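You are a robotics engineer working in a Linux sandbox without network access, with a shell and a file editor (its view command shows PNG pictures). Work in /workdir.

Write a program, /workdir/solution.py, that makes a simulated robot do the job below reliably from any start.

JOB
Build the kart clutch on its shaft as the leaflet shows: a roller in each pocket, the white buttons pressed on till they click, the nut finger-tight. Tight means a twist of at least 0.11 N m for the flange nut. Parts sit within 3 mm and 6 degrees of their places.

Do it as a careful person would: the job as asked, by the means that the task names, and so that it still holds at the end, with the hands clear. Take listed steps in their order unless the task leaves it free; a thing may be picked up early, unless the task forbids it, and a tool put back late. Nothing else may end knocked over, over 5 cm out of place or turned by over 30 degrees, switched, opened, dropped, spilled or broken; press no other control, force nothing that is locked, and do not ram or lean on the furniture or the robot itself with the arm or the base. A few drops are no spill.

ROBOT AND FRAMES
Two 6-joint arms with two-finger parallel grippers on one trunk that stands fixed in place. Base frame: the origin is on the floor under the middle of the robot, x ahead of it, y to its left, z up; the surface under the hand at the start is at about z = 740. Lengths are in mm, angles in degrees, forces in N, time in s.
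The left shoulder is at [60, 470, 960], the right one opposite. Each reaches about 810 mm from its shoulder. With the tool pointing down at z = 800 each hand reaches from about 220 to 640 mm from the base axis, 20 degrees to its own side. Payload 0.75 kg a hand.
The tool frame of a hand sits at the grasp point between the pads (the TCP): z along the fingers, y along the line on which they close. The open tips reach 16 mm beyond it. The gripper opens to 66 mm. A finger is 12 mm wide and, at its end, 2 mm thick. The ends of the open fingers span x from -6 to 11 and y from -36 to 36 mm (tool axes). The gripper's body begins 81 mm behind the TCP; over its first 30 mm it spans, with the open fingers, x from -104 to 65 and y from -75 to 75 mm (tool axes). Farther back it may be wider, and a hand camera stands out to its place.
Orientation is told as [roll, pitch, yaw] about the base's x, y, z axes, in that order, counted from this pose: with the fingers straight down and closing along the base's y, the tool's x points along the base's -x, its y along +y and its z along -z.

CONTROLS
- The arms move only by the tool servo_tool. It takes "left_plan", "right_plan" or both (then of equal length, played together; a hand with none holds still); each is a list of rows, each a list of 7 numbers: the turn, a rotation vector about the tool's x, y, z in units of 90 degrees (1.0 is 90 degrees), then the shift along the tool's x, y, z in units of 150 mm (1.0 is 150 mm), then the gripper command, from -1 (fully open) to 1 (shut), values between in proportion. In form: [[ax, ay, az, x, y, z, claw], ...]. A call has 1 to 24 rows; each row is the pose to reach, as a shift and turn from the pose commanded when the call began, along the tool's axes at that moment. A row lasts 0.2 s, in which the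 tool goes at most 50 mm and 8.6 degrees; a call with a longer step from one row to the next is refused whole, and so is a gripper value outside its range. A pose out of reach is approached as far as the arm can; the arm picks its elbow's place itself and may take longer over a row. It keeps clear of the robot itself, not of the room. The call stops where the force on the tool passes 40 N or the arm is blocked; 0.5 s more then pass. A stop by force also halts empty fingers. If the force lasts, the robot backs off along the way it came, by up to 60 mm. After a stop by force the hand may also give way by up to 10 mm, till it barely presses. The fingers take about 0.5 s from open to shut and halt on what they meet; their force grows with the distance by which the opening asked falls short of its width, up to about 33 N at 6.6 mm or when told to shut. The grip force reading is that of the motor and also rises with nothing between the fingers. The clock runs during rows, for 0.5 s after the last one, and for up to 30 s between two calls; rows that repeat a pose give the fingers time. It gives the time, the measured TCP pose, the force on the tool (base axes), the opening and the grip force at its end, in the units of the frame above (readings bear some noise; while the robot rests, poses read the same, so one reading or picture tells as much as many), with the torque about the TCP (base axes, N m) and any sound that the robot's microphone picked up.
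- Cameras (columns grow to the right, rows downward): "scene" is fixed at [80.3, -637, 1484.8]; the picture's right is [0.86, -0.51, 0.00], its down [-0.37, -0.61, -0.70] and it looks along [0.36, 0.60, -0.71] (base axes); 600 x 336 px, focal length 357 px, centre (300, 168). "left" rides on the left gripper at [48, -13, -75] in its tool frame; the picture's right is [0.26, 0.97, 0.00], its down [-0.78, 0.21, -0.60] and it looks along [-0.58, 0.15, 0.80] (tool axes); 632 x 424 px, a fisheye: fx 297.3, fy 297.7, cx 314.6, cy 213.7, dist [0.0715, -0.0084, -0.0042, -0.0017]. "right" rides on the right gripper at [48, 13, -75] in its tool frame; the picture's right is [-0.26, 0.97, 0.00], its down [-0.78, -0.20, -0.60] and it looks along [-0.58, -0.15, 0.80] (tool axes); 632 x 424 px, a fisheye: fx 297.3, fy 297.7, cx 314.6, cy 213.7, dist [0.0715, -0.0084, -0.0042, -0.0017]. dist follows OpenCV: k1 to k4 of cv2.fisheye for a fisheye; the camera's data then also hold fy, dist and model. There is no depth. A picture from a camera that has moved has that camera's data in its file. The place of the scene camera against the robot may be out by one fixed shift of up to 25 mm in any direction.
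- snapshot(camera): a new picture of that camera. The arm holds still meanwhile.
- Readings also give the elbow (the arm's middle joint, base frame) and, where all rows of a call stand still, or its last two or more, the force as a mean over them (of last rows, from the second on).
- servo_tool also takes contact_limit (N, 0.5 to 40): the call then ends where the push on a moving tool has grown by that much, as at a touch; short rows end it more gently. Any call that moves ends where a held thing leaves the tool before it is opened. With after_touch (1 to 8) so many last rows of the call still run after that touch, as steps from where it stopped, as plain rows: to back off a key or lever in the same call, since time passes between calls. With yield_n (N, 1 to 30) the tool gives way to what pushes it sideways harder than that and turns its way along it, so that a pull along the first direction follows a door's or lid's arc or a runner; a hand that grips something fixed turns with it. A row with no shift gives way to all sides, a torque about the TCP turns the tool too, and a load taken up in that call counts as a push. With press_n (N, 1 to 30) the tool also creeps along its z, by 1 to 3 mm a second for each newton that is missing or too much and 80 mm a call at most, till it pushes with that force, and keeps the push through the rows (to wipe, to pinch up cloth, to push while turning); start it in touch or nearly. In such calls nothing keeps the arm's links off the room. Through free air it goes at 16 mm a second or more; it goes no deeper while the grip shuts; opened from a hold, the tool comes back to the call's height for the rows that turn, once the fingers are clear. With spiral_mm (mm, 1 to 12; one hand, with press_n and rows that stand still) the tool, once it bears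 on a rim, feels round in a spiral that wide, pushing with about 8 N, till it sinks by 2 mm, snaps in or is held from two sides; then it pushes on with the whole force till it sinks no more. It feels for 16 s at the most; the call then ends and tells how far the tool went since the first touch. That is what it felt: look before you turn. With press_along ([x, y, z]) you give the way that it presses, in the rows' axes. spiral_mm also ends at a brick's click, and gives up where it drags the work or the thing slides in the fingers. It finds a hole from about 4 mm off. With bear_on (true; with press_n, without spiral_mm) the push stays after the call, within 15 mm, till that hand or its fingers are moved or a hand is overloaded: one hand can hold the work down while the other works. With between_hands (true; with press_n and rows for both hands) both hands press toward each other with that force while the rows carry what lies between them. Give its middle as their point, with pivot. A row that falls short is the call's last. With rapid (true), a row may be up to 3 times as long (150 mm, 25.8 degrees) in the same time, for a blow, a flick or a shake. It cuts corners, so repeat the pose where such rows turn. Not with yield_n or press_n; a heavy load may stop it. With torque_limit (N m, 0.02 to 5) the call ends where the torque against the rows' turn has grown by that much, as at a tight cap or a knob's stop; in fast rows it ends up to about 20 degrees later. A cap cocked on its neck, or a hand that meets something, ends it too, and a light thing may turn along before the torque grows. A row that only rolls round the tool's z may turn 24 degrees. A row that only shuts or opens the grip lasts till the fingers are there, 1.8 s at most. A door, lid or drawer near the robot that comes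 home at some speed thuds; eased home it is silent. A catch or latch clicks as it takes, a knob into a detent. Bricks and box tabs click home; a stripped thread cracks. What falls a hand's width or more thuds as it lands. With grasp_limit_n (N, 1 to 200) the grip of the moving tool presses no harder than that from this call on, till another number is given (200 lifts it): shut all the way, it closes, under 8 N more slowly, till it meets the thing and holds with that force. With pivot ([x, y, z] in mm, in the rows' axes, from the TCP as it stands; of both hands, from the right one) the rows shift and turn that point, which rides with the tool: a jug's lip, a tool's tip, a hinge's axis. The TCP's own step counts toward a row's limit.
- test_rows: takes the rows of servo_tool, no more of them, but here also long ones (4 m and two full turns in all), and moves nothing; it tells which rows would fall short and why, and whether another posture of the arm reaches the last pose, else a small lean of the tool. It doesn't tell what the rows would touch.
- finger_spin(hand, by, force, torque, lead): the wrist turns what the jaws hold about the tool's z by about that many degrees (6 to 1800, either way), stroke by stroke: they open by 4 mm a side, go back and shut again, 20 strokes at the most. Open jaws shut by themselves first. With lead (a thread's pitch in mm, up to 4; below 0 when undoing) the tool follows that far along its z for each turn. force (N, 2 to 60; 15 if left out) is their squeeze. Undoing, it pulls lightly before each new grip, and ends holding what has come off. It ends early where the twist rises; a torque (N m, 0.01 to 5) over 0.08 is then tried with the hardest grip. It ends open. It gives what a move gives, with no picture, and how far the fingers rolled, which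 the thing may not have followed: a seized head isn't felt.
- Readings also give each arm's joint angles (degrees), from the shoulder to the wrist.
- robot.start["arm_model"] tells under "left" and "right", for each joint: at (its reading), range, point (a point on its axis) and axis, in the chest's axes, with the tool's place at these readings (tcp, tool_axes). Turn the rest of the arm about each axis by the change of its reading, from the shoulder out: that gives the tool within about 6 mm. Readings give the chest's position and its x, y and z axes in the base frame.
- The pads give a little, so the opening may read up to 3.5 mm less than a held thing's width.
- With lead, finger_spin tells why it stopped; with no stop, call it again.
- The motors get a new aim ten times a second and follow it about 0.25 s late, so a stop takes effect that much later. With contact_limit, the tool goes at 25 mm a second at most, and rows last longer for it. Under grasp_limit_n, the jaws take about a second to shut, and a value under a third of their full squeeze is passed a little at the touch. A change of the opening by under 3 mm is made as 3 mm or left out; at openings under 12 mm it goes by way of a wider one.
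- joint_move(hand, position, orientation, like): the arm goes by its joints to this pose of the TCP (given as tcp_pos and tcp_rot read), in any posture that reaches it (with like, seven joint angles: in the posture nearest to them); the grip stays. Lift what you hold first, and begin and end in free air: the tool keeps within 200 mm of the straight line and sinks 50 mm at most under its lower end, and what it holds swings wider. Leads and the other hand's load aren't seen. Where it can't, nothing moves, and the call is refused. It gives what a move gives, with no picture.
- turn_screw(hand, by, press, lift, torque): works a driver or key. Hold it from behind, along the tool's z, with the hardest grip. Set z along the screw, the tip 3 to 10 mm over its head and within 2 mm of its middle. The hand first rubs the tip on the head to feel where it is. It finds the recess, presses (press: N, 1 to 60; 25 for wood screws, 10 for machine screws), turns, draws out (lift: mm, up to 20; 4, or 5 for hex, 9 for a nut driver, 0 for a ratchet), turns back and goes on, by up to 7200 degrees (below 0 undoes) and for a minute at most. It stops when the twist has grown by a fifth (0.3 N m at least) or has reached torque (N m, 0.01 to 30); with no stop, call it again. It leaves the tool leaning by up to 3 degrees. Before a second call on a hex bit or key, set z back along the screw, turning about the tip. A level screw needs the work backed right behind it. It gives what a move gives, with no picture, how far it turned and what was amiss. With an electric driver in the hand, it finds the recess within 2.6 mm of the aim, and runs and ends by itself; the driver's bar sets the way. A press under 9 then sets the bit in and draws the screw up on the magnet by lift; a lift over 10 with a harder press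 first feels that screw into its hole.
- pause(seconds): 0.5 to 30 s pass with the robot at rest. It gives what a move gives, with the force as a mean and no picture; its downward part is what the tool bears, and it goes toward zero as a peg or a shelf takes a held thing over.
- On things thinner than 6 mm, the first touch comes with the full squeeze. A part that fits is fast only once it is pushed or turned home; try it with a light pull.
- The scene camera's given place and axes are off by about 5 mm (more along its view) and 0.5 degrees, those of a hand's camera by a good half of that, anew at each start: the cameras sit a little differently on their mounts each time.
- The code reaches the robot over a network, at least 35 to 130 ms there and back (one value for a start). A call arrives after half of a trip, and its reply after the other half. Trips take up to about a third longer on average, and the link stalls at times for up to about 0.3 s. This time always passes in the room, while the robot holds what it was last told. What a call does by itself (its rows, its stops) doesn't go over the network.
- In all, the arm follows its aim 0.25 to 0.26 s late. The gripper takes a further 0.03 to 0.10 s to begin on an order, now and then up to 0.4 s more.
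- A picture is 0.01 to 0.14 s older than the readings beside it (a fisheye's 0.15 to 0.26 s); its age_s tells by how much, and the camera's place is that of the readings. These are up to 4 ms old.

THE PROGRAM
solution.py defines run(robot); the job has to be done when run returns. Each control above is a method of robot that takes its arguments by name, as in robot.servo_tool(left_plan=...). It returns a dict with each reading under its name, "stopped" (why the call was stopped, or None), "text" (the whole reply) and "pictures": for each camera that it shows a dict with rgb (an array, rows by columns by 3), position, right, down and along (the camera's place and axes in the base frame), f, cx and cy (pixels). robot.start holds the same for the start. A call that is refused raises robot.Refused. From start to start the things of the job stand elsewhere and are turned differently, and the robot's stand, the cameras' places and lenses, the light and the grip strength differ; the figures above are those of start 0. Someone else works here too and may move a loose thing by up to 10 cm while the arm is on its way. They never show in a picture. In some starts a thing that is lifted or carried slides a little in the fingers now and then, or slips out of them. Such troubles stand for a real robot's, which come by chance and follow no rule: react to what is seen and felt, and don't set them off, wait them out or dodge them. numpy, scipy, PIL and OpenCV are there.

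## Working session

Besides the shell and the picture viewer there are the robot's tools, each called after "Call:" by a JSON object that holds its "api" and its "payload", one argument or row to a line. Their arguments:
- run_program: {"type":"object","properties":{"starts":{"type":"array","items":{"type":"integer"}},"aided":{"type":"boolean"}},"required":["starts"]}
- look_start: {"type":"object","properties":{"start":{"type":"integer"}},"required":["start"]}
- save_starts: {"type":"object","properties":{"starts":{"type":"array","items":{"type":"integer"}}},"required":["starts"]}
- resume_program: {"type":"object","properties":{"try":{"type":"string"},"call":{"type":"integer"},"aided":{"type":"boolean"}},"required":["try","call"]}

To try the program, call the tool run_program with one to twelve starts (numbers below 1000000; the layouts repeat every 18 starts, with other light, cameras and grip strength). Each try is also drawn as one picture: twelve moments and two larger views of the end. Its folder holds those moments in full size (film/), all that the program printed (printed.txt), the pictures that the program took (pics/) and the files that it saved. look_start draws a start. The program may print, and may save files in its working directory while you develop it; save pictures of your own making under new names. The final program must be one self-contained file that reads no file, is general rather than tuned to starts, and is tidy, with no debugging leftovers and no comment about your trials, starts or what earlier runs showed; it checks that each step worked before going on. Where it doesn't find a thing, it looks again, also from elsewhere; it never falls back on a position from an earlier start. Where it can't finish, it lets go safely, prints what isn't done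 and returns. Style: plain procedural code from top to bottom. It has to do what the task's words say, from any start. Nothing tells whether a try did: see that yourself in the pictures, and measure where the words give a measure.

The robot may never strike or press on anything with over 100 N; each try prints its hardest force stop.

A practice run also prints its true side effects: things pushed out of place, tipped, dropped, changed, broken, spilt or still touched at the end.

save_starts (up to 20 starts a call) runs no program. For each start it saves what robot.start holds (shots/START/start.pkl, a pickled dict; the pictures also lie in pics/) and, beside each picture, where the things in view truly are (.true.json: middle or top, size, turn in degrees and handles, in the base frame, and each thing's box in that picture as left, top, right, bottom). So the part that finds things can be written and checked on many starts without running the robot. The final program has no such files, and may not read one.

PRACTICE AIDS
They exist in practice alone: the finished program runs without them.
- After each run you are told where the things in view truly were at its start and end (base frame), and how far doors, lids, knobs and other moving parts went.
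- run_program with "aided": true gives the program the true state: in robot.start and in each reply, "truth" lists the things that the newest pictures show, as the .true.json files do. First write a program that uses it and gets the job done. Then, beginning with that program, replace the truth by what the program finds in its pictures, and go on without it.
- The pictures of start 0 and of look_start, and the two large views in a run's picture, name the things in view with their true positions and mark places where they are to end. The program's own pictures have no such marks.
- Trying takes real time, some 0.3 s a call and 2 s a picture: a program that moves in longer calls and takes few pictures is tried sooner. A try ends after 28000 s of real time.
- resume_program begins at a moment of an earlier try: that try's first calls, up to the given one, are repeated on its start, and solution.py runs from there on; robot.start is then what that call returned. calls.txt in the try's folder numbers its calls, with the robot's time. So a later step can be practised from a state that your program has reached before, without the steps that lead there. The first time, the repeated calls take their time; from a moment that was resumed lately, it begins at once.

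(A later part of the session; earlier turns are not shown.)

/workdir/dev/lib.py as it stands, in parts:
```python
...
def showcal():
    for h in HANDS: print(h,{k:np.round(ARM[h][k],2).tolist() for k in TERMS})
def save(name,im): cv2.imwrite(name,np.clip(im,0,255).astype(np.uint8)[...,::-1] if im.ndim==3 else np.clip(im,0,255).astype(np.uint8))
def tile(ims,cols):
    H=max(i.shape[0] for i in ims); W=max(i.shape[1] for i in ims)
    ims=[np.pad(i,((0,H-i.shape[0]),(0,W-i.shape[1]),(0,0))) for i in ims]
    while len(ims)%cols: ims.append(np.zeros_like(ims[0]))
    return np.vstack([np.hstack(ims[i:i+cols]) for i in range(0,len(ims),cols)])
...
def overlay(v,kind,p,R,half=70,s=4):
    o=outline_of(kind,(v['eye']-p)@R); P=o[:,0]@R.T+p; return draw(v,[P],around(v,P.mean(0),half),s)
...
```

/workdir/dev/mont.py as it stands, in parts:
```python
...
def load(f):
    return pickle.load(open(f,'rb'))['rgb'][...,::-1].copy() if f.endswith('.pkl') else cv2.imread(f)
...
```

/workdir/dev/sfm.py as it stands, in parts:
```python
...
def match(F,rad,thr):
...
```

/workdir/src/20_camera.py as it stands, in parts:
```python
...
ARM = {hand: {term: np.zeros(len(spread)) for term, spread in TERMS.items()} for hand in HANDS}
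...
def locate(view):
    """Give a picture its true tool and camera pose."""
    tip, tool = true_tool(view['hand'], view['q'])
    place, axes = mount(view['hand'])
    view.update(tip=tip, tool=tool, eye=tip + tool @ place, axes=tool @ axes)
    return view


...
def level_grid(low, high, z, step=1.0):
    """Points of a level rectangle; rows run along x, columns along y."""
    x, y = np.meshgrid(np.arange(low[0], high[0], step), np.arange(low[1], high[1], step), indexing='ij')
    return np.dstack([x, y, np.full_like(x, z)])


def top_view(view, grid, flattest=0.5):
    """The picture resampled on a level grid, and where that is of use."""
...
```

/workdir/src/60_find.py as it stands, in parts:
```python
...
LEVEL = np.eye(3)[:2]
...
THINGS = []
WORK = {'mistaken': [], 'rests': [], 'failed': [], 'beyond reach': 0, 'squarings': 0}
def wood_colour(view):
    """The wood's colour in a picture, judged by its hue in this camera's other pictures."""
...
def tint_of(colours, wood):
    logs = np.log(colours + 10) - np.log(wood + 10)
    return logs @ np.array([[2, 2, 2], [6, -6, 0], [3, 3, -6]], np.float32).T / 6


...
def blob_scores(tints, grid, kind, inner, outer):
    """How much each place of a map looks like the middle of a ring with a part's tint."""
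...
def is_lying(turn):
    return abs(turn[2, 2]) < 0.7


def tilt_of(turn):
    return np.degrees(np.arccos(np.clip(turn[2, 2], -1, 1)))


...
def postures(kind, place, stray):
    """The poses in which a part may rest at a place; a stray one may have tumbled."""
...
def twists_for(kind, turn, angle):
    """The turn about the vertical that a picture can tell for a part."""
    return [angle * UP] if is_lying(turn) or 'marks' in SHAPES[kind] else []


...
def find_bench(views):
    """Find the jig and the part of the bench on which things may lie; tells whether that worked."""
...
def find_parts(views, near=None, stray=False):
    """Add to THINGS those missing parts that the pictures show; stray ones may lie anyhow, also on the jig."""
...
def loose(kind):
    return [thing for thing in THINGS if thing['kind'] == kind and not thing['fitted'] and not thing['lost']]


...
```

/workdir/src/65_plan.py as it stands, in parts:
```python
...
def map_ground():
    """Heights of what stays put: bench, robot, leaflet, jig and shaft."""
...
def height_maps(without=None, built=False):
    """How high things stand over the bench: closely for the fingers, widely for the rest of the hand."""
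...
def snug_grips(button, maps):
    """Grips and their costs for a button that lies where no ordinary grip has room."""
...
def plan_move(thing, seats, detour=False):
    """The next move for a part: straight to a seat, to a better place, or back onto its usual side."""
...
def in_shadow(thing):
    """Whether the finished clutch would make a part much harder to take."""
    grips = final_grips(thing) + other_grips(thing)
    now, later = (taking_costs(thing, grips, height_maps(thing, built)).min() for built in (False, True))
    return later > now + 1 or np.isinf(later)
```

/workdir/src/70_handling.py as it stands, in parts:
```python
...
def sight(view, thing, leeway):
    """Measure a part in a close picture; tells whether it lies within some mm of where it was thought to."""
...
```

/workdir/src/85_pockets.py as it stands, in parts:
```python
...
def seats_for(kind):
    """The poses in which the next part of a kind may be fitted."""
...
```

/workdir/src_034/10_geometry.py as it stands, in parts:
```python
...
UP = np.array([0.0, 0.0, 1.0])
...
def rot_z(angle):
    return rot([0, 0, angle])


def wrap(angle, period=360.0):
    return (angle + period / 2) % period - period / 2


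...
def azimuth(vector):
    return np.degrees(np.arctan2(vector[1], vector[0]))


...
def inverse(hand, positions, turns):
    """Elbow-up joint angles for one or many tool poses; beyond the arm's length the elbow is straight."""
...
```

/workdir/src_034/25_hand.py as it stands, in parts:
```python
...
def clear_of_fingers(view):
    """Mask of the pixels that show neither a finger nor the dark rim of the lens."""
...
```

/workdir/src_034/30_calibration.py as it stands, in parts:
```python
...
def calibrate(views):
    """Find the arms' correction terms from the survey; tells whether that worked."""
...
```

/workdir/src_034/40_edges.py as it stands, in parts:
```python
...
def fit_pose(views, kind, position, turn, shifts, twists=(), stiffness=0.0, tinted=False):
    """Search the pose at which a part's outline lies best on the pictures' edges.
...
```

```bash
cd /workdir && cat > dev/pv.py <<'E'
import sys,glob,cv2,numpy as np
d='/workdir/runs/'+sys.argv[1]; cols=int(sys.argv[2]); sc=float(sys.argv[3]); ims=[]
for n in sys.argv[4:]:
    f=glob.glob(d+'/pics/%03d_*.png'%int(n))[0]; im=cv2.resize(cv2.imread(f),None,fx=sc,fy=sc,interpolation=cv2.INTER_AREA)
    cv2.putText(im,n,(5,18),0,0.6,(0,255,255),2); ims.append(im)
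while len(ims)%cols: ims.append(0*ims[0])
cv2.imwrite('/tmp/a.png',np.vstack([np.hstack(ims[i:i+cols]) for i in range(0,len(ims),cols)]))
E
python3 dev/pv.py 034_start200 3 0.62 272 277 286 290 302 312 315 318 387; for r in 024_start16 026_start23 029_start38 031_start24; do echo $r; grep -B9 -A1 "SETBACK the sliding sheave slipped" runs/$r/dbg.txt | cut -c1-230; done
```

```text
024_start16
165 ## done idler cpu 1 t 387.50
165 == sliding sheave left 1.94 False -19/10 -75/10
169   fits [55. 51.]
169 sight sliding sheave [0.7 1.7 0. ] 0.47 0.55 1.00
172 bring 2 [ 0.   1.1 -1.2]
173 down [ 0.4 -1.2 -0.8] [ 0.3 -0.3  1.6]
174 gripped [ 0.3 -1.1 -0.7] 32.20
176 in hand [-0.3 -0.2  0. ] 0.51
177   !! servo_tool stopped in row 13 (left hand): the held thing left the tool; the commanded pose is now the measured one stopped in row 13 (left hand): the held thing left the tool; the commanded pose is now the measured one
177 SETBACK the sliding sheave slipped out of the fingers
191    spot sliding sheave [446.4  77.1 740. ] 0.98 0.51
026_start23
183 put down [-1.3  2.6 -4.7]
186 == sliding sheave right 0.40 True 0/0 0/0
192   fits [57. 50.]
192 sight sliding sheave [ 0.2 -0.8  0. ] 4.47 0.57 0.99
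194 bring 1 [0.  0.7 1.3]
195 down [1.6 1.4 0.7] [-0.6 -1.1  1.2]
196 gripped [1.7 1.3 0.7] 33.20
198 in hand [-0.6  0.   0. ] 0.58
199   !! servo_tool stopped in row 6 (right hand): the held thing left the tool; the commanded pose is now the measured one stopped in row 6 (right hand): the held thing left the tool; the commanded pose is now the measured one
199 SETBACK the sliding sheave slipped out of the fingers
213    spot sliding sheave [262.3 -70.8 740. ] 0.98 0.51
--
213    spot sliding sheave [182.8  33.5 740. ] 0.23 0.16
213 == sliding sheave right 0.40 True 26/0 30/0
216   fits [60. 55.]
216 sight sliding sheave [-0.5 -0.2  0. ] 0.66 0.60 1.00
217 bring 0 [-0.2  0.8 -1. ]
218 down [-0.6 -0.9 -0.4] [0.7 0.8 1.2]
219 gripped [-0.4 -0.8 -0.3] 33.20
221 in hand [ 0.1 -0.1  0. ] 0.56
222   !! servo_tool stopped in row 5 (right hand): the held thing left the tool; the commanded pose is now the measured one stopped in row 5 (right hand): the held thing left the tool; the commanded pose is now the measured one
222 SETBACK the sliding sheave slipped out of the fingers
236    spot sliding sheave [261.7 -79.  740. ] 0.96 0.53
029_start38
206 ## done idler cpu 2 t 493.10
206 == sliding sheave left 1.44 fit 44/40 -45/40
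212   fits [54. 50.]
212 sight sliding sheave [-2.7 -1.3  0. ] 0.66 0.00 0.54 0.93
214 bring 1 [0.4 0.1 0.4]
215 down [-0.5 -0.1 -0.1] [-0.7  0.6  1.2]
216 gripped 33.30
218 in hand [ 0.5 -0.1  0. ] 0.39
219   !! servo_tool stopped in row 5 (left hand): the held thing left the tool; the commanded pose is now the measured one stopped in row 5 (left hand): the held thing left the tool; the commanded pose is now the measured one
219 SETBACK the sliding sheave slipped out of the fingers
233    spot sliding sheave [432.9 268.7 740. ] 0.00 0.96 0.58
031_start24
151 ## done idler cpu 2 t 373.50
151 == sliding sheave left 0.46 fit -122/10 -45/10
155   fits [50. 48.]
155 sight sliding sheave [1.  0.5 0. ] 0.39 0.00 0.50 1.00
156 bring 0 [0.1 0.2 0.7]
157 down [0.1 0.1 0.6] [ 0.5 -0.4  1.6]
158 gripped 33.20
160 in hand [-0.5  0.1  0. ] 0.42
162   !! servo_tool stopped in row 4 (left hand): the held thing left the tool; the commanded pose is now the measured one stopped in row 4 (left hand): the held thing left the tool; the commanded pose is now the measured one
162 SETBACK the sliding sheave slipped out of the fingers
176    spot sliding sheave [511.6 190.  740. ] 0.00 0.95 0.47
```

View /tmp/a.png

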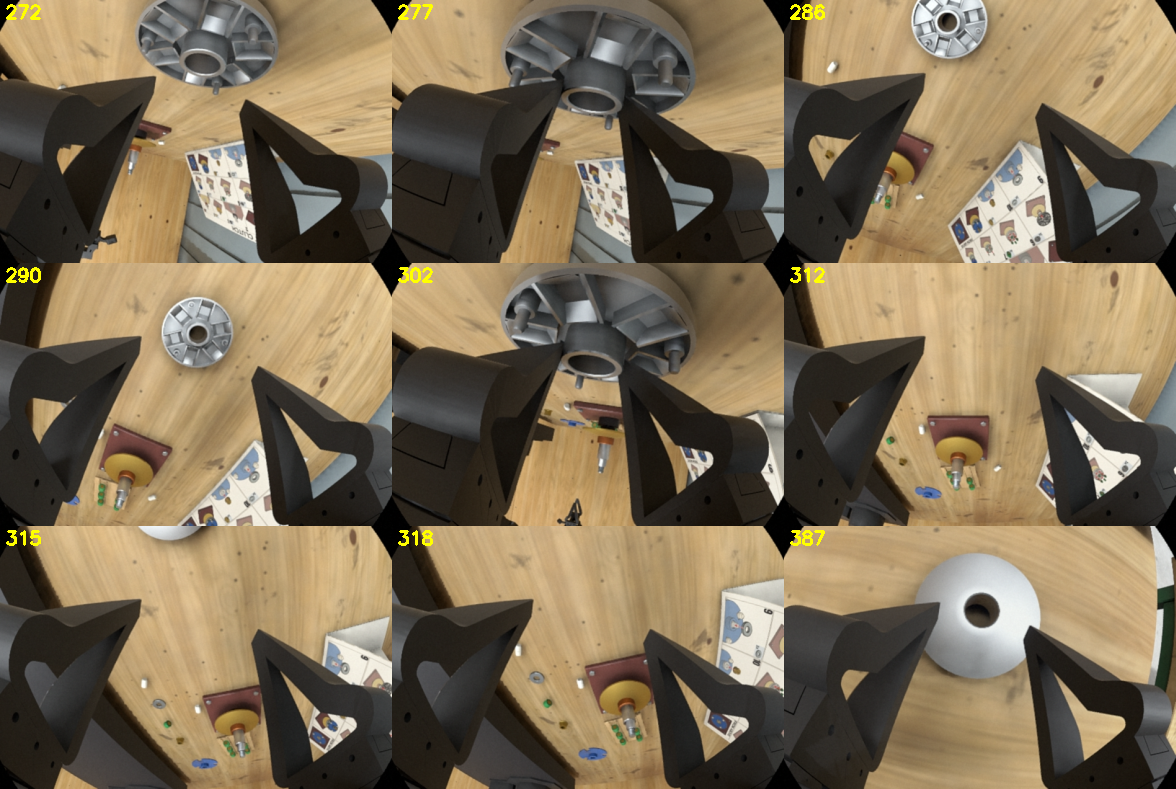

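```bash
cd /workdir && cat > /tmp/s.py <<'E'
import glob,re,collections
cnt=collections.Counter(); 
for d in sorted(glob.glob('runs/02[69]_start*')+glob.glob('runs/03[01]_start*')):
    kind=None; ev=[]; k=0
    for l in open(d+'/dbg.txt'):
        m=re.match(r'\d+ == (.*) (left|right) ',l)
        if m: kind=m.group(1)
        if ' gripped ' in l: k+=1; cnt[kind]+=1
        m=re.match(r'(\d+) regrip ([12]) \[.*?\] (\[.*?\]) (\S+)',l)
        if m: ev.append('%d:%s %s %s'%(k,kind,re.sub(' +',' ',m.group(3)),m.group(4) if m.group(2)=='2' else ''))
        if 'slipped' in l: ev.append('%d:%s OUT'%(k,kind))
    if ev: print(d[5:],' | '.join(ev))
print(cnt)
E
python3 /tmp/s.py; python3 - <<'E'
import cv2,numpy as np
d='/workdir/runs/034_start200/pics/'
a=cv2.imread(d+'272_left.png')[0:170,210:460]; b=cv2.imread(d+'302_left.png')[0:200,170:500]; c=cv2.imread(d+'387_left.png')[30:260,190:440]
f=lambda im,s:(255*(cv2.resize(im,None,fx=s,fy=s,interpolation=cv2.INTER_CUBIC)/255.)**0.7).astype(np.uint8)
ims=[f(a,3.2),f(b,2.42)]; W=max(i.shape[1] for i in ims)
cv2.imwrite('/tmp/a.png',np.vstack([np.pad(i,((0,0),(0,W-i.shape[1]),(0,0))) for i in ims]))
E
```

```text
026_start18 1:spacer [ 1.1 0.4 -4.8] 
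026_start20 6:idler OUT
026_start21 6:sliding sheave [-0.2 0.5 2.6] 
026_start23 6:sliding sheave OUT | 7:sliding sheave OUT | 8:sliding sheave [0.1 0.3 3.8] 
026_start26 22:nut OUT
026_start31 16:button OUT
026_start48 20:nut OUT
029_start38 7:sliding sheave OUT | 21:ramp plate [-2. -0.2 3.7] 
029_start46 2:washer OUT | 7:idler OUT | 19:ramp plate OUT
029_start50 8:roller OUT | 16:ramp plate [ 1.3 -0. 6.2] 
029_start52 1:spacer [0.1 0.3 3.3] 
030_start39 20:button OUT
030_start62 1:spacer OUT
030_start71 5:sliding sheave [-0.5 0.1 5.9] -1.70
031_start24 4:sliding sheave OUT
031_start36 5:sliding sheave [-0.1 -0.1 4.8] -2.87 | 17:ramp plate [ 0.3 -0.1 2.1] 
031_start45 6:sliding sheave [-0.5 -0.3 2.8] 
031_start56 7:sliding sheave [0.1 0.3 2.4] 
031_start57 17:ramp plate [-0.5 -0. 1.9] 
031_start67 7:roller OUT | 20:ramp plate OUT | 22:ramp plate [-1.9 0.2 -3.9] 
Counter({'roller': 291, 'button': 247, 'sliding sheave': 53, 'nut': 50, 'idler': 49, 'washer': 48, 'fixed sheave': 47, 'spacer': 43, 'ramp plate': 37})
```

View /tmp/a.png

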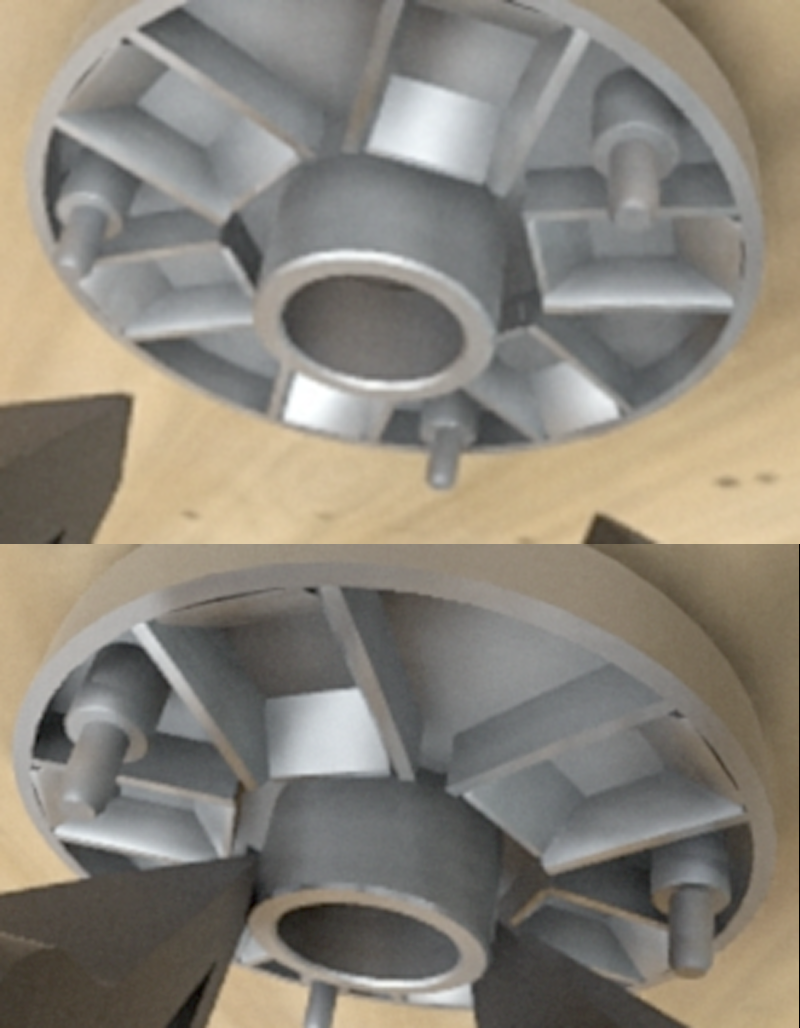

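```bash
cd /workdir && ls runs/034_start203/pics/*.png | sed 's#.*/##;s/.png//' | tail -42 | tr '\n' ' '; echo; ls runs/034_start209/pics/*.png | sed 's#.*/##;s/.png//' | tail -100 | tr '\n' ' '; L=$(ls runs/034_start203/pics/*.png | sed 's#.*/##;s/_.*//' | tail -30 | tr '\n' ' '); python3 dev/pv.py 034_start203 5 0.42 $L
```

```text
590_right 594_right 601_right 605_right 619_right 623_right 631_right 642_right 649_right 658_right 661_right 664_right 667_right 672_right 685_right 692_right 704_right 711_left 714_left 717_left 721_left 724_left 727_left 730_left 733_left 737_left 743_right 749_left 752_left 756_left 759_left 762_left 765_left 768_left 771_left 778_right 784_left 787_left 790_left 793_left 797_left 800_left 
195_left 215_left 220_left 226_left 231_left 296_left 303_right 308_right 312_right 325_right 330_right 337_right 341_right 351_right 356_right 361_right 367_right 377_right 382_right 388_right 392_right 408_right 412_right 417_right 431_left 436_left 440_left 454_right 458_right 465_right 475_right 478_right 486_right 490_right 502_right 506_right 512_right 521_right 525_right 534_right 538_right 550_right 557_right 562_right 565_right 568_right 571_right 574_right 579_right 592_right 595_right 600_right 613_right 621_right 625_right 632_right 644_right 648_right 656_right 667_right 672_right 677_right 686_right 697_right 706_left 709_left 713_left 716_left 719_left 723_left 726_left 729_left 735_right 738_right 742_right 745_right 748_right 752_right 755_right 758_right 768_right 772_right 775_right 778_right 786_left 789_left 793_left 796_left 799_left 803_left 806_left 809_left 815_right 818_right 822_right 825_right 828_right 832_right 835_right 838_right 
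```

View /tmp/a.png

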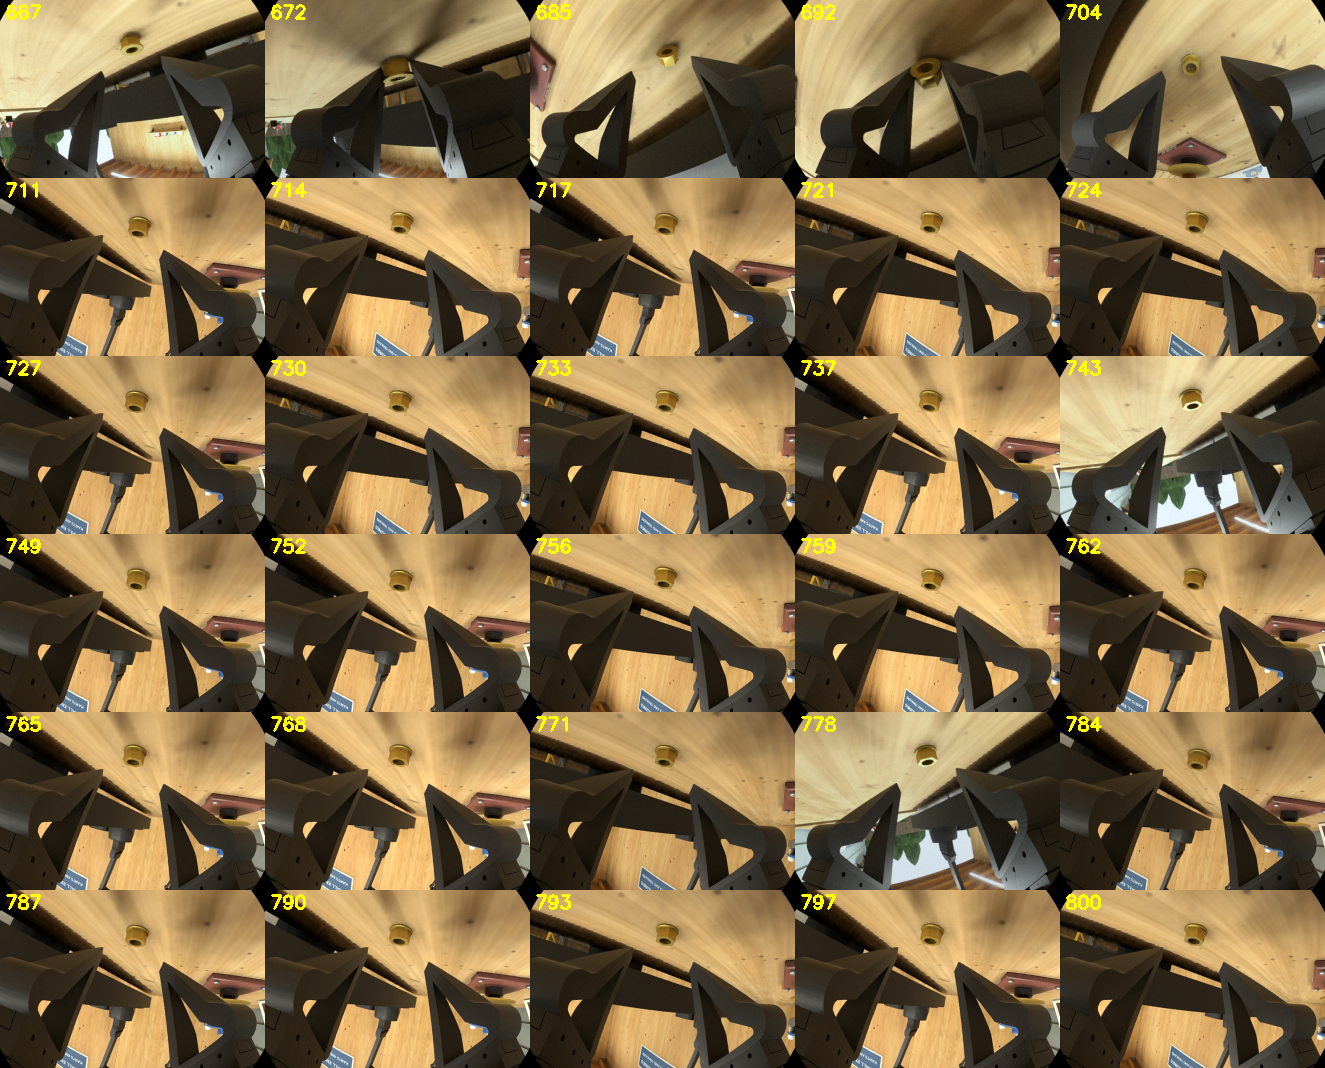

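```bash
cd /workdir && cat >> dev/lib.py <<'E'
def load_tidy(d):
    """views of a run of the tidy program, from its pics; calibrates from the first 16 of them. Keyed by picture number."""
    import json,os
    A=pickle.load(open('/workdir/runs/031_start36/arm.pkl','rb')); V={}
    for f in sorted(glob.glob(d+'/pics/*.png')):
        n,h=f.split('/')[-1][:-4].split('_')
        if h=='scene' or int(n)==0: continue
        p=json.load(open(f[:-4]+'.json')); place,axes=A[h]['lens']['mount']
        ARM[h]['lens']={'focal':np.array([p['f'],p['fy']]),'centre':np.array([p['cx'],p['cy']]),'dist':np.array(p['dist']),'mount':(place,axes)}
        tool=Rotation.from_matrix(np.array([p['right'],p['down'],p['along']]).T@axes.T).as_matrix()
        V[int(n)]=dict(hand=h,q=inverse(h,np.array(p['position'])-tool@place,tool),width=66 if len(V)<16 else 50,rgb=np.ascontiguousarray(cv2.imread(f)[...,::-1]),call=int(n))
    for v in V.values(): locate(v); v['clear']=clear_of_fingers(v)
    S=list(V.values())[:16]
    if os.path.exists(d+'/cal.pkl'):
        c=pickle.load(open(d+'/cal.pkl','rb')); ARM.update(c[0]); WORK.update(c[1]); THINGS[:]=c[2]
    else:
        calibrate(S); [locate(v) for v in S]; find_bench(S); map_ground(); find_parts(S); pickle.dump((ARM,WORK,THINGS),open(d+'/cal.pkl','wb'))
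    for v in V.values(): locate(v); v['clear']=clear_of_fingers(v)
    return V
E
cat > /tmp/t.py <<'E'
exec(open('/workdir/dev/lib.py').read())
_d=dbg
def dbg(*a):
    if 'spot' not in a[0]: _d(*a)
V=load_tidy('runs/034_start203')
ims=[]
for n in (704,711,714,717,721,724,727,730,743,749,778):
    v=V[n]; out=[]
    for yaw in range(0,60,10):
        p,R,s=fit_pose([v],'nut',np.array([273,31,740.]),rot_z(yaw),8*LEVEL,[5*UP]); out.append('%d:%.2f'%(azimuth(R[:,0]),s))
    p,R,s=fit_pose([v],'nut',np.array([273,31,740.]),rot_z(0),8*LEVEL,[32*UP])
    print(n,'tool yaw %.0f'%wrap(azimuth(v['tool'][:,1]),60),p,'%.0f'%azimuth(R[:,0]),out); ims.append(overlay(v,'nut',p,R,40,4))
save('/tmp/a.png',tile(ims,4))
E
python3 /tmp/t.py
```

```text
calibration: 3989 marks, misfit 0.32 mm
704 tool yaw -1 [278.21  31.2  740.  ] -2 ['-1:0.52', '5:0.50', '14:0.48', '34:0.47', '44:0.49', '54:0.52']
711 tool yaw -30 [276.63  28.55 740.  ] -2 ['-1:0.63', '5:0.63', '14:0.60', '25:0.59', '44:0.61', '53:0.63']
714 tool yaw 0 [275.52  29.57 740.  ] -2 ['-1:0.65', '4:0.63', '15:0.61', '35:0.61', '45:0.62', '54:0.64']
717 tool yaw -30 [277.05  31.38 740.  ] -4 ['-2:0.64', '4:0.63', '15:0.62', '24:0.60', '44:0.62', '54:0.64']
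721 tool yaw 0 [275.39  29.66 740.  ] -4 ['-3:0.64', '4:0.63', '15:0.60', '34:0.60', '45:0.62', '54:0.64']
724 tool yaw -0 [276.3   29.58 740.  ] 0 ['0:0.64', '5:0.63', '14:0.61', '35:0.60', '44:0.62', '54:0.64']
727 tool yaw 30 [276.33  28.62 740.  ] -2 ['-1:0.63', '4:0.62', '15:0.61', '24:0.59', '45:0.61', '54:0.63']
730 tool yaw 0 [275.41  29.71 740.  ] 0 ['0:0.65', '4:0.63', '15:0.61', '35:0.61', '45:0.62', '54:0.64']
743 tool yaw 30 [276.54  31.37 740.  ] -0 ['1:0.66', '4:0.66', '14:0.64', '35:0.63', '44:0.65', '49:0.66']
749 tool yaw 30 [276.85  28.48 740.  ] -3 ['-3:0.63', '4:0.62', '14:0.61', '24:0.60', '45:0.61', '54:0.63']
778 tool yaw 30 [277.   31.7 740. ] -4 ['0:0.66', '4:0.65', '15:0.63', '34:0.62', '44:0.64', '47:0.65']
```

View /tmp/a.png

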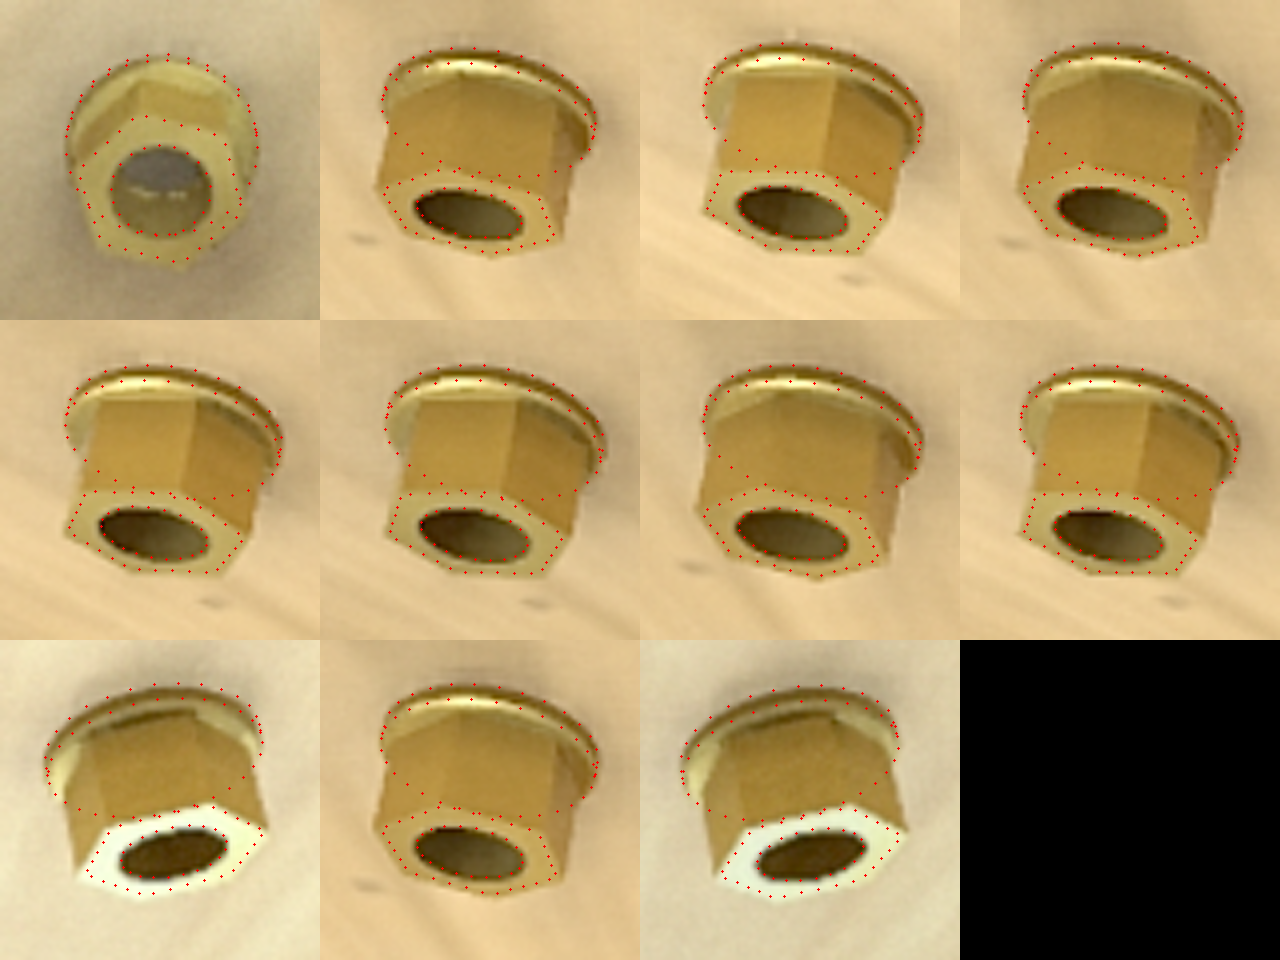

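```bash
cd /workdir && cat > /tmp/t.py <<'E'
exec(open('/workdir/dev/lib.py').read())
def dbg(*a): pass
V=load_tidy('runs/034_start203')
def blob(v):
    g=level_grid((190,-420),(660,200),748,1.5); t,s=top_view(v,g,0.4); sc=blob_scores(tint_of(t,wood_colour(v))*s[...,None],g,'nut',0,9)*(g[...,0]>205)*(np.linalg.norm((g-WORK['axis'])[...,:2],axis=2)>110)*(np.linalg.norm((g-v['tip'])[...,:2],axis=2)<90)
    return g.reshape(-1,3)[sc.argmax()]
ims=[]
for n in (667,685,704,711,714,743):
    v=V[n]; pl=blob(v) if n<700 else np.array([276,30,747.]); res={}
    for p,R in postures('nut',pl,True):
        f=fit_pose([v],'nut',p,R,(16 if is_lying(R) else 8)*LEVEL,twists_for('nut',R,48 if is_lying(R) else 32)); k=round(tilt_of(R))
        if k not in res or f[2]>res[k][2]: res[k]=f
    print(n,pl,{k:round(f[2],2) for k,f in res.items()})
    ims+=[overlay(v,'nut',f[0],f[1],34,3) for f in res.values()]
save('/tmp/a.png',tile(ims,6))
E
python3 /tmp/t.py
```

```text
667 [239.5 -21.  748. ] {0: np.float64(0.45), 106: np.float64(0.39), 180: np.float64(0.52)}
685 [ 260.5 -357.   748. ] {0: np.float64(0.38), 106: np.float64(0.59), 180: np.float64(0.37)}
704 [276.  30. 747.] {0: np.float64(0.52), 106: np.float64(0.38), 180: np.float64(0.43)}
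711 [276.  30. 747.] {0: np.float64(0.63), 106: np.float64(0.4), 180: np.float64(0.43)}
714 [276.  30. 747.] {0: np.float64(0.65), 106: np.float64(0.38), 180: np.float64(0.36)}
743 [276.  30. 747.] {0: np.float64(0.66), 106: np.float64(0.44), 180: np.float64(0.46)}
```

View /tmp/a.png

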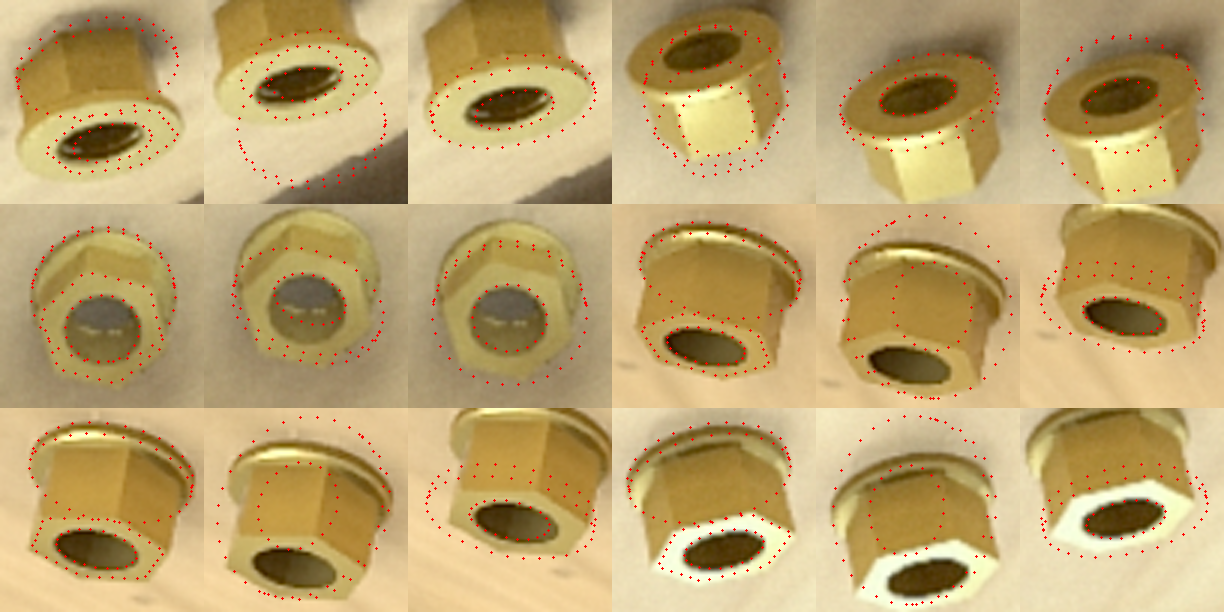

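```bash
cd /workdir && ls runs/034_start209/pics/*.png | sed 's#.*/##;s/.png//' | head -60 | tr '\n' ' '; L=$(ls runs/034_start209/pics/*.png | sed 's#.*/##;s/_.*//' | sed -n '20,49p' | tr '\n' ' '); python3 dev/pv.py 034_start209 6 0.36 $L
```

```text
000_left 000_right 000_scene 011_left 015_left 020_left 024_left 028_left 033_left 037_left 041_left 048_right 052_right 057_right 061_right 065_right 070_right 074_right 078_right 084_right 090_right 100_right 104_right 107_right 111_right 116_right 120_right 140_right 145_right 153_left 161_left 165_left 182_left 186_left 191_left 195_left 215_left 220_left 226_left 231_left 296_left 303_right 308_right 312_right 325_right 330_right 337_right 341_right 351_right 356_right 361_right 367_right 377_right 382_right 388_right 392_right 408_right 412_right 417_right 431_left 
```

View /tmp/a.png

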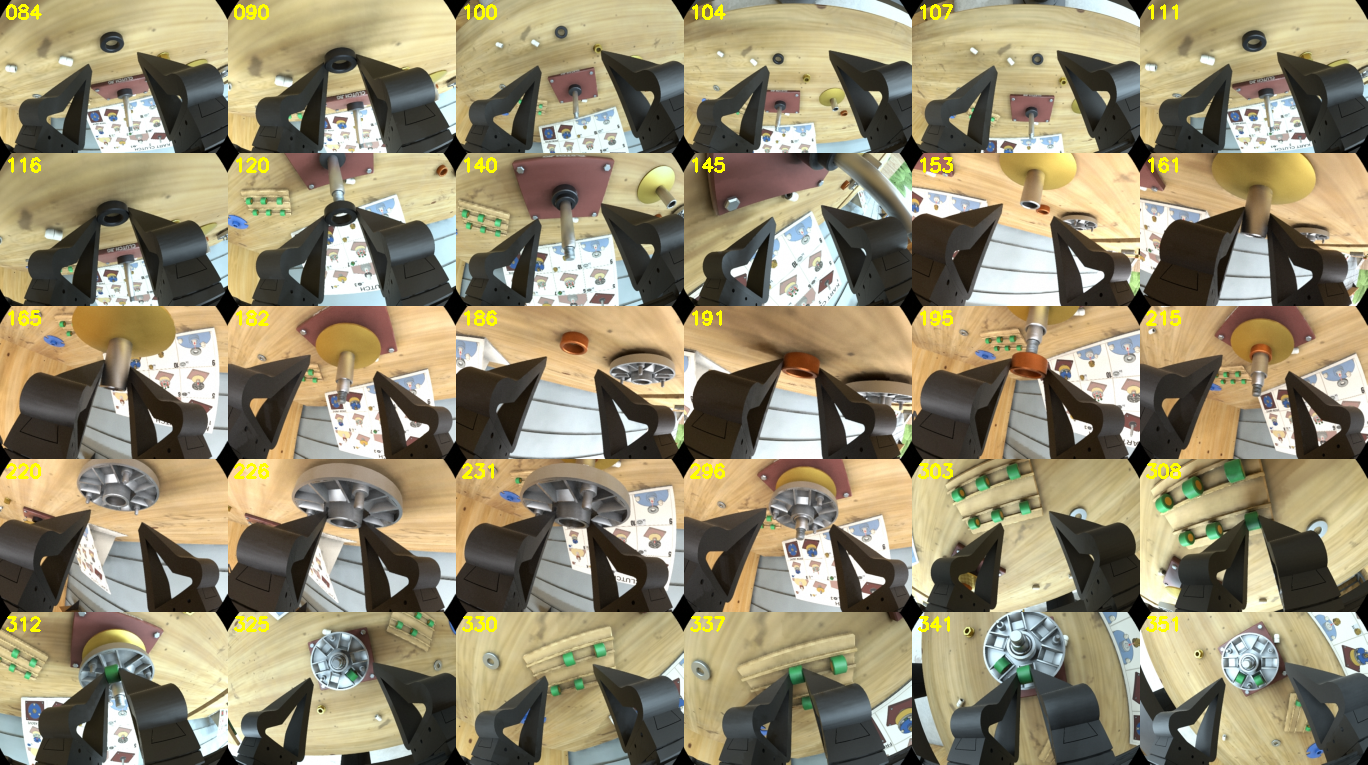

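```bash
cd /workdir && cat > /tmp/t.py <<'E'
exec(open('/workdir/dev/lib.py').read())
_d=dbg
def dbg(*a):
    if 'spot' not in a[0]: _d(*a)
V=load_tidy('runs/034_start209')
print(WORK['axis']); showcal()
b=max(loose('button'),key=lambda t:t['position'][0]); print(b['position'],azimuth(b['turn'][:,2]))
sp=loose('spacer')[0]; sp.update(position=WORK['axis']+30*UP,fitted=True)
snug_grips(b,height_maps(b))
v=V[145]; v['width']=30; v['clear']=clear_of_fingers(v); print('q',v['q'])
print(sight(v,b,1.3),b['position'],azimuth(b['turn'][:,2]))
snug_grips(b,height_maps(b))
save('/tmp/a.png',overlay(v,'button',b['position'],b['turn'],80,4))
E
python3 /tmp/t.py; for r in 030_start101 030_start119 030_start83 031_start137; do echo $r; grep -m14 -A0 "snug\|SETBACK\|== button\|sight button\|down \|gripped" <(awk '/snug/{f=1} f' runs/$r/dbg.txt) | cut -c1-150; done
```

```text
calibration: 2347 marks, misfit 0.26 mm
[548.08 -59.48 740.  ]
left {'offset': [-0.71, 0.04, -0.42, 2.63, -0.63, 0.54], 'sag': [0.0, 0.01, -0.02, -0.08, -0.16, 0.0], 'base_shift': [-0.11, -1.83, 0.01], 'base_turn': [0.09, 0.28, -0.11], 'mount_shift': [1.84, -1.83, -0.44], 'mount_turn': [-0.09, 0.01, 0.02]}
right {'offset': [0.5, 0.44, -0.07, -2.09, -0.5, -2.18], 'sag': [0.0, 0.0, -0.04, 0.02, 0.08, 0.0], 'base_shift': [0.11, 1.83, -0.2], 'base_turn': [0.08, -0.25, 0.08], 'mount_shift': [7.45, 1.81, -7.54], 'mount_turn': [0.13, -0.36, -0.02]}
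[624.04 -38.79 746.5 ] 66.95303650199314
snug right [ -5.83 -21.9   46.83  31.62] 0.11787354776924985
snug right [ -0.51  20.23 -34.52  17.15] -10.059896933258528
q [ 24.61  61.7   56.02  67.78  40.45 -49.37]
  fits [30. 18. 30. 16.]
  hole 0.93769884 0.4489271694260406 0.3995607719025673
sight button [3.23 2.87 0.  ] 0.6004952030835803 90.0 0.4489271694260406 1.0
False [627.26 -35.92 746.5 ] 67.55353170507672
snug right [ -6.28 -19.52  51.35  28.53] 1.6101191564528303
snug right [ -7.48  16.71 -34.77  14.79] -9.53261778849685
030_start101
94 snug right [ -2.4 -17.6  51.3  29.7] 1.57
94 snug right [-2.7 -6.   2.1  0. ] -24.24
94 == button right 7.64 shift 47/51 102/51
--
97 sight button [-0.   2.8  0. ] 3.20 90.00 0.44 1.00
--
101 down [-2.8 -0.3 -6.8] [2.2 0.8 0.8]
101 SETBACK the fingers met something over the button
105 snug right [ -7.3 -22.   48.   30.6] -0.15
105 snug right [-2.7 -6.   2.1  0. ] -24.24
105 == button right 8.36 shift 46/47 98/47
--
108 sight button [-0.1 -1.   0. ] 3.12 90.00 0.49 1.00
--
114 down [-1.2 -0.5 -3. ] [-2.7 -2.   4.7]
115 gripped 0.00
116 SETBACK the grip on the button missed
120 snug right [ -3.9 -17.4  50.3  30. ] 0.06
030_start119
89 snug right [ -5.3 -20.8  45.7  31.1] 0.10
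89 snug right [-6.6 -1.3  2.5 -0.2] -23.89
89 == button right 8.05 shift 44/45 99/45
--
93 sight button [-0.2 -0.1  0. ] 0.16 90.00 0.51 1.00
--
98 down [-0.4 -0.6 -1.1] [-0.9 -0.6  3.5]
99 gripped 11.10
--
105 put down [ 0.  -1.1  1.7]
--
116 down [-1.3 -0.6 -0.4] [-2.7  0.9  1.8]
117 gripped 23.70
--
145 down [0.2 0.  0.2] [-1.1  0.6  1.9]
146 gripped 33.30
--
172 down [ 1.4 -1.2  0.8] [-3.   1.6  1.7]
173 gripped 32.10
--
216 down [-0.1  0.1 -0.1] [1.1 0.6 1.5]
030_start83
90 snug right [ -6.3 -20.4  46.5  31.9] 0.19
90 snug right [  7.5 -18.8   2.5  -0.6] -23.88
90 == button right 8.09 shift 44/46 99/46
--
94 sight button [-0.3 -0.9  0. ] 0.78 90.00 0.50 1.00
--
99 down [-0.6  0.2 -1.4] [-1.6 -1.4  3. ]
100 gripped 11.50
--
106 put down [ 0.4 -0.6 -0.4]
--
117 down [ 0.2  1.  -0.7] [-3.8  1.8  2.2]
118 gripped 23.60
--
147 down [ 0.5 -0.1  0.8] [-2.8  2.1  2. ]
148 gripped 33.20
--
190 down [-1.1  0.9  0.1] [-1.1  0.4  1.8]
191 gripped 33.10
--
245 down [-0.8 -0.5  1.3] [ 5.   1.7 -1.9]
031_start137
92 snug right [ -2.3 -16.1  51.2  29.7] 1.60
92 snug right [ -3.7  19.7 -34.8  13.7] -9.28
92 == button right 7.61 shift 47/51 103/51
--
95 sight button [1.4 1.8 0. ] 0.83 90.00 0.50 1.00
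95 snug right [ -5.3 -16.4  51.1  28.7] 2.00
95 snug right [ -6.8  17.7 -35.   12.7] -9.07
95 == button right 7.33 shift 48/51 103/51
--
98 sight button [-1.5 -1.2  0. ] 1.20 90.00 0.49 1.00
98 snug right [ -7.3 -20.9  45.5  30.6] 0.01
98 snug right [ -7.4 -21.1 -34.9 -21.4] -32.99
98 == button right 8.07 shift 45/45 99/45
--
101 sight button [ 0.1 -0.   0. ] 1.04 90.00 0.54 1.00
--
106 down [-0.2  0.  -0.9] [-3.9 -1.5  3.4]
107 gripped 11.20
```

View /tmp/a.png

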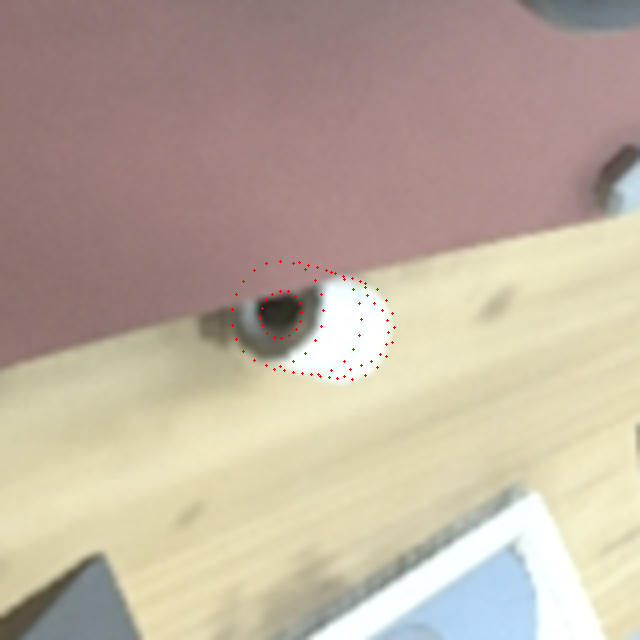

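```bash
cd /workdir && cat > dev/t11m.py <<'E'
exec(open('/workdir/dev/lib.py').read())
LOG=[]
def dbg(*a): LOG.append(a)
rng=np.random.default_rng(int(sys.argv[1]))
for d,n in (('030_start101',94),('030_start119',89),('030_start83',90),('031_start137',92),('034_start209',0)):
    if n:
        S=pickle.load(open('runs/%s/s%d.pkl'%(d,n),'rb')); globals().update(S)
    else:
        THINGS.clear(); load_tidy('runs/'+d); loose('spacer')[0].update(position=WORK['axis']+30*UP,fitted=True); WORK['failed']=[]
    b=max(loose('button'),key=lambda t:t['position'][0]); p0,R0=b['position'].copy(),b['turn'].copy(); out=[]
    for k in range(int(sys.argv[2])):
        e=np.r_[rng.uniform(-1.5,4,2),0]; b.update(position=p0+e,turn=rot_z(rng.uniform(-4,4))@R0); LOG.clear(); t=time.time()
        plan=plan_move(b,seats_for('button'),True); lee=[a[3] for a in LOG if a[0]=='snug']
        out.append('%s%.1f/%s'%('' if in_shadow(b) else 'NOSHADOW',plan['cost'],'%.1f'%max(lee) if lee else 'ord'))
    print(d,p0,'%.0fs'%(time.time()-t),' '.join(out),flush=True)
E
(python3 dev/t11m.py 0 8 > /tmp/m0.txt 2>&1 &) ; python3 dev/t11m.py 1 8; sleep 5; cat /tmp/m0.txt
```

```text
030_start101 [623.74 -39.87 746.5 ] 3s 8.3/0.1 6.9/2.2 6.9/2.2 9.0/-0.7 8.3/0.1 7.1/2.1 8.1/0.1 7.9/1.2
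030_start119 [624.24 -38.97 746.5 ] 2s inf/-4.1 8.3/-0.1 7.7/0.7 7.3/2.0 9.3/-1.5 9.2/-1.4 7.5/1.7 8.2/0.0
030_start83 [624.24 -39.28 746.5 ] 3s 9.1/-1.5 7.0/2.1 8.3/-0.1 inf/-4.4 8.1/0.2 8.4/-0.0 8.4/-0.2 6.8/2.2
031_start137 [623.74 -39.84 746.5 ] 2s 7.0/2.2 8.3/-0.1 7.3/2.0 inf/-4.8 6.7/2.3 8.2/0.0 6.8/2.3 8.2/0.0
034_start209 [624.04 -38.79 746.5 ] 3s 9.4/-1.5 8.0/1.0 7.4/1.9 inf/-0.8 6.9/2.2 8.5/-0.3 7.2/2.1 8.1/0.1
030_start101 [623.74 -39.87 746.5 ] 3s inf/-1.8 8.3/-0.1 inf/-4.0 inf/-3.4 6.7/2.3 8.2/-0.1 8.1/0.3 8.3/-0.1
030_start119 [624.24 -38.97 746.5 ] 3s 7.7/1.5 7.3/2.0 7.7/1.5 7.9/1.2 8.5/-0.3 8.1/0.1 7.8/1.4 7.0/2.2
030_start83 [624.24 -39.28 746.5 ] 3s 9.3/-1.5 inf/-1.2 8.5/-0.1 7.2/2.1 8.1/0.3 8.0/0.4 9.2/-1.5 8.8/-0.7
031_start137 [623.74 -39.84 746.5 ] 2s 8.2/0.2 7.4/1.9 7.0/2.1 7.3/2.0 7.8/1.2 6.8/2.3 inf/-3.5 7.6/1.7
034_start209 [624.04 -38.79 746.5 ] 3s 9.6/-1.9 7.5/1.6 8.5/-0.0 inf/0.1 9.3/-1.6 9.3/-1.6 7.4/1.8 9.3/-1.6
```

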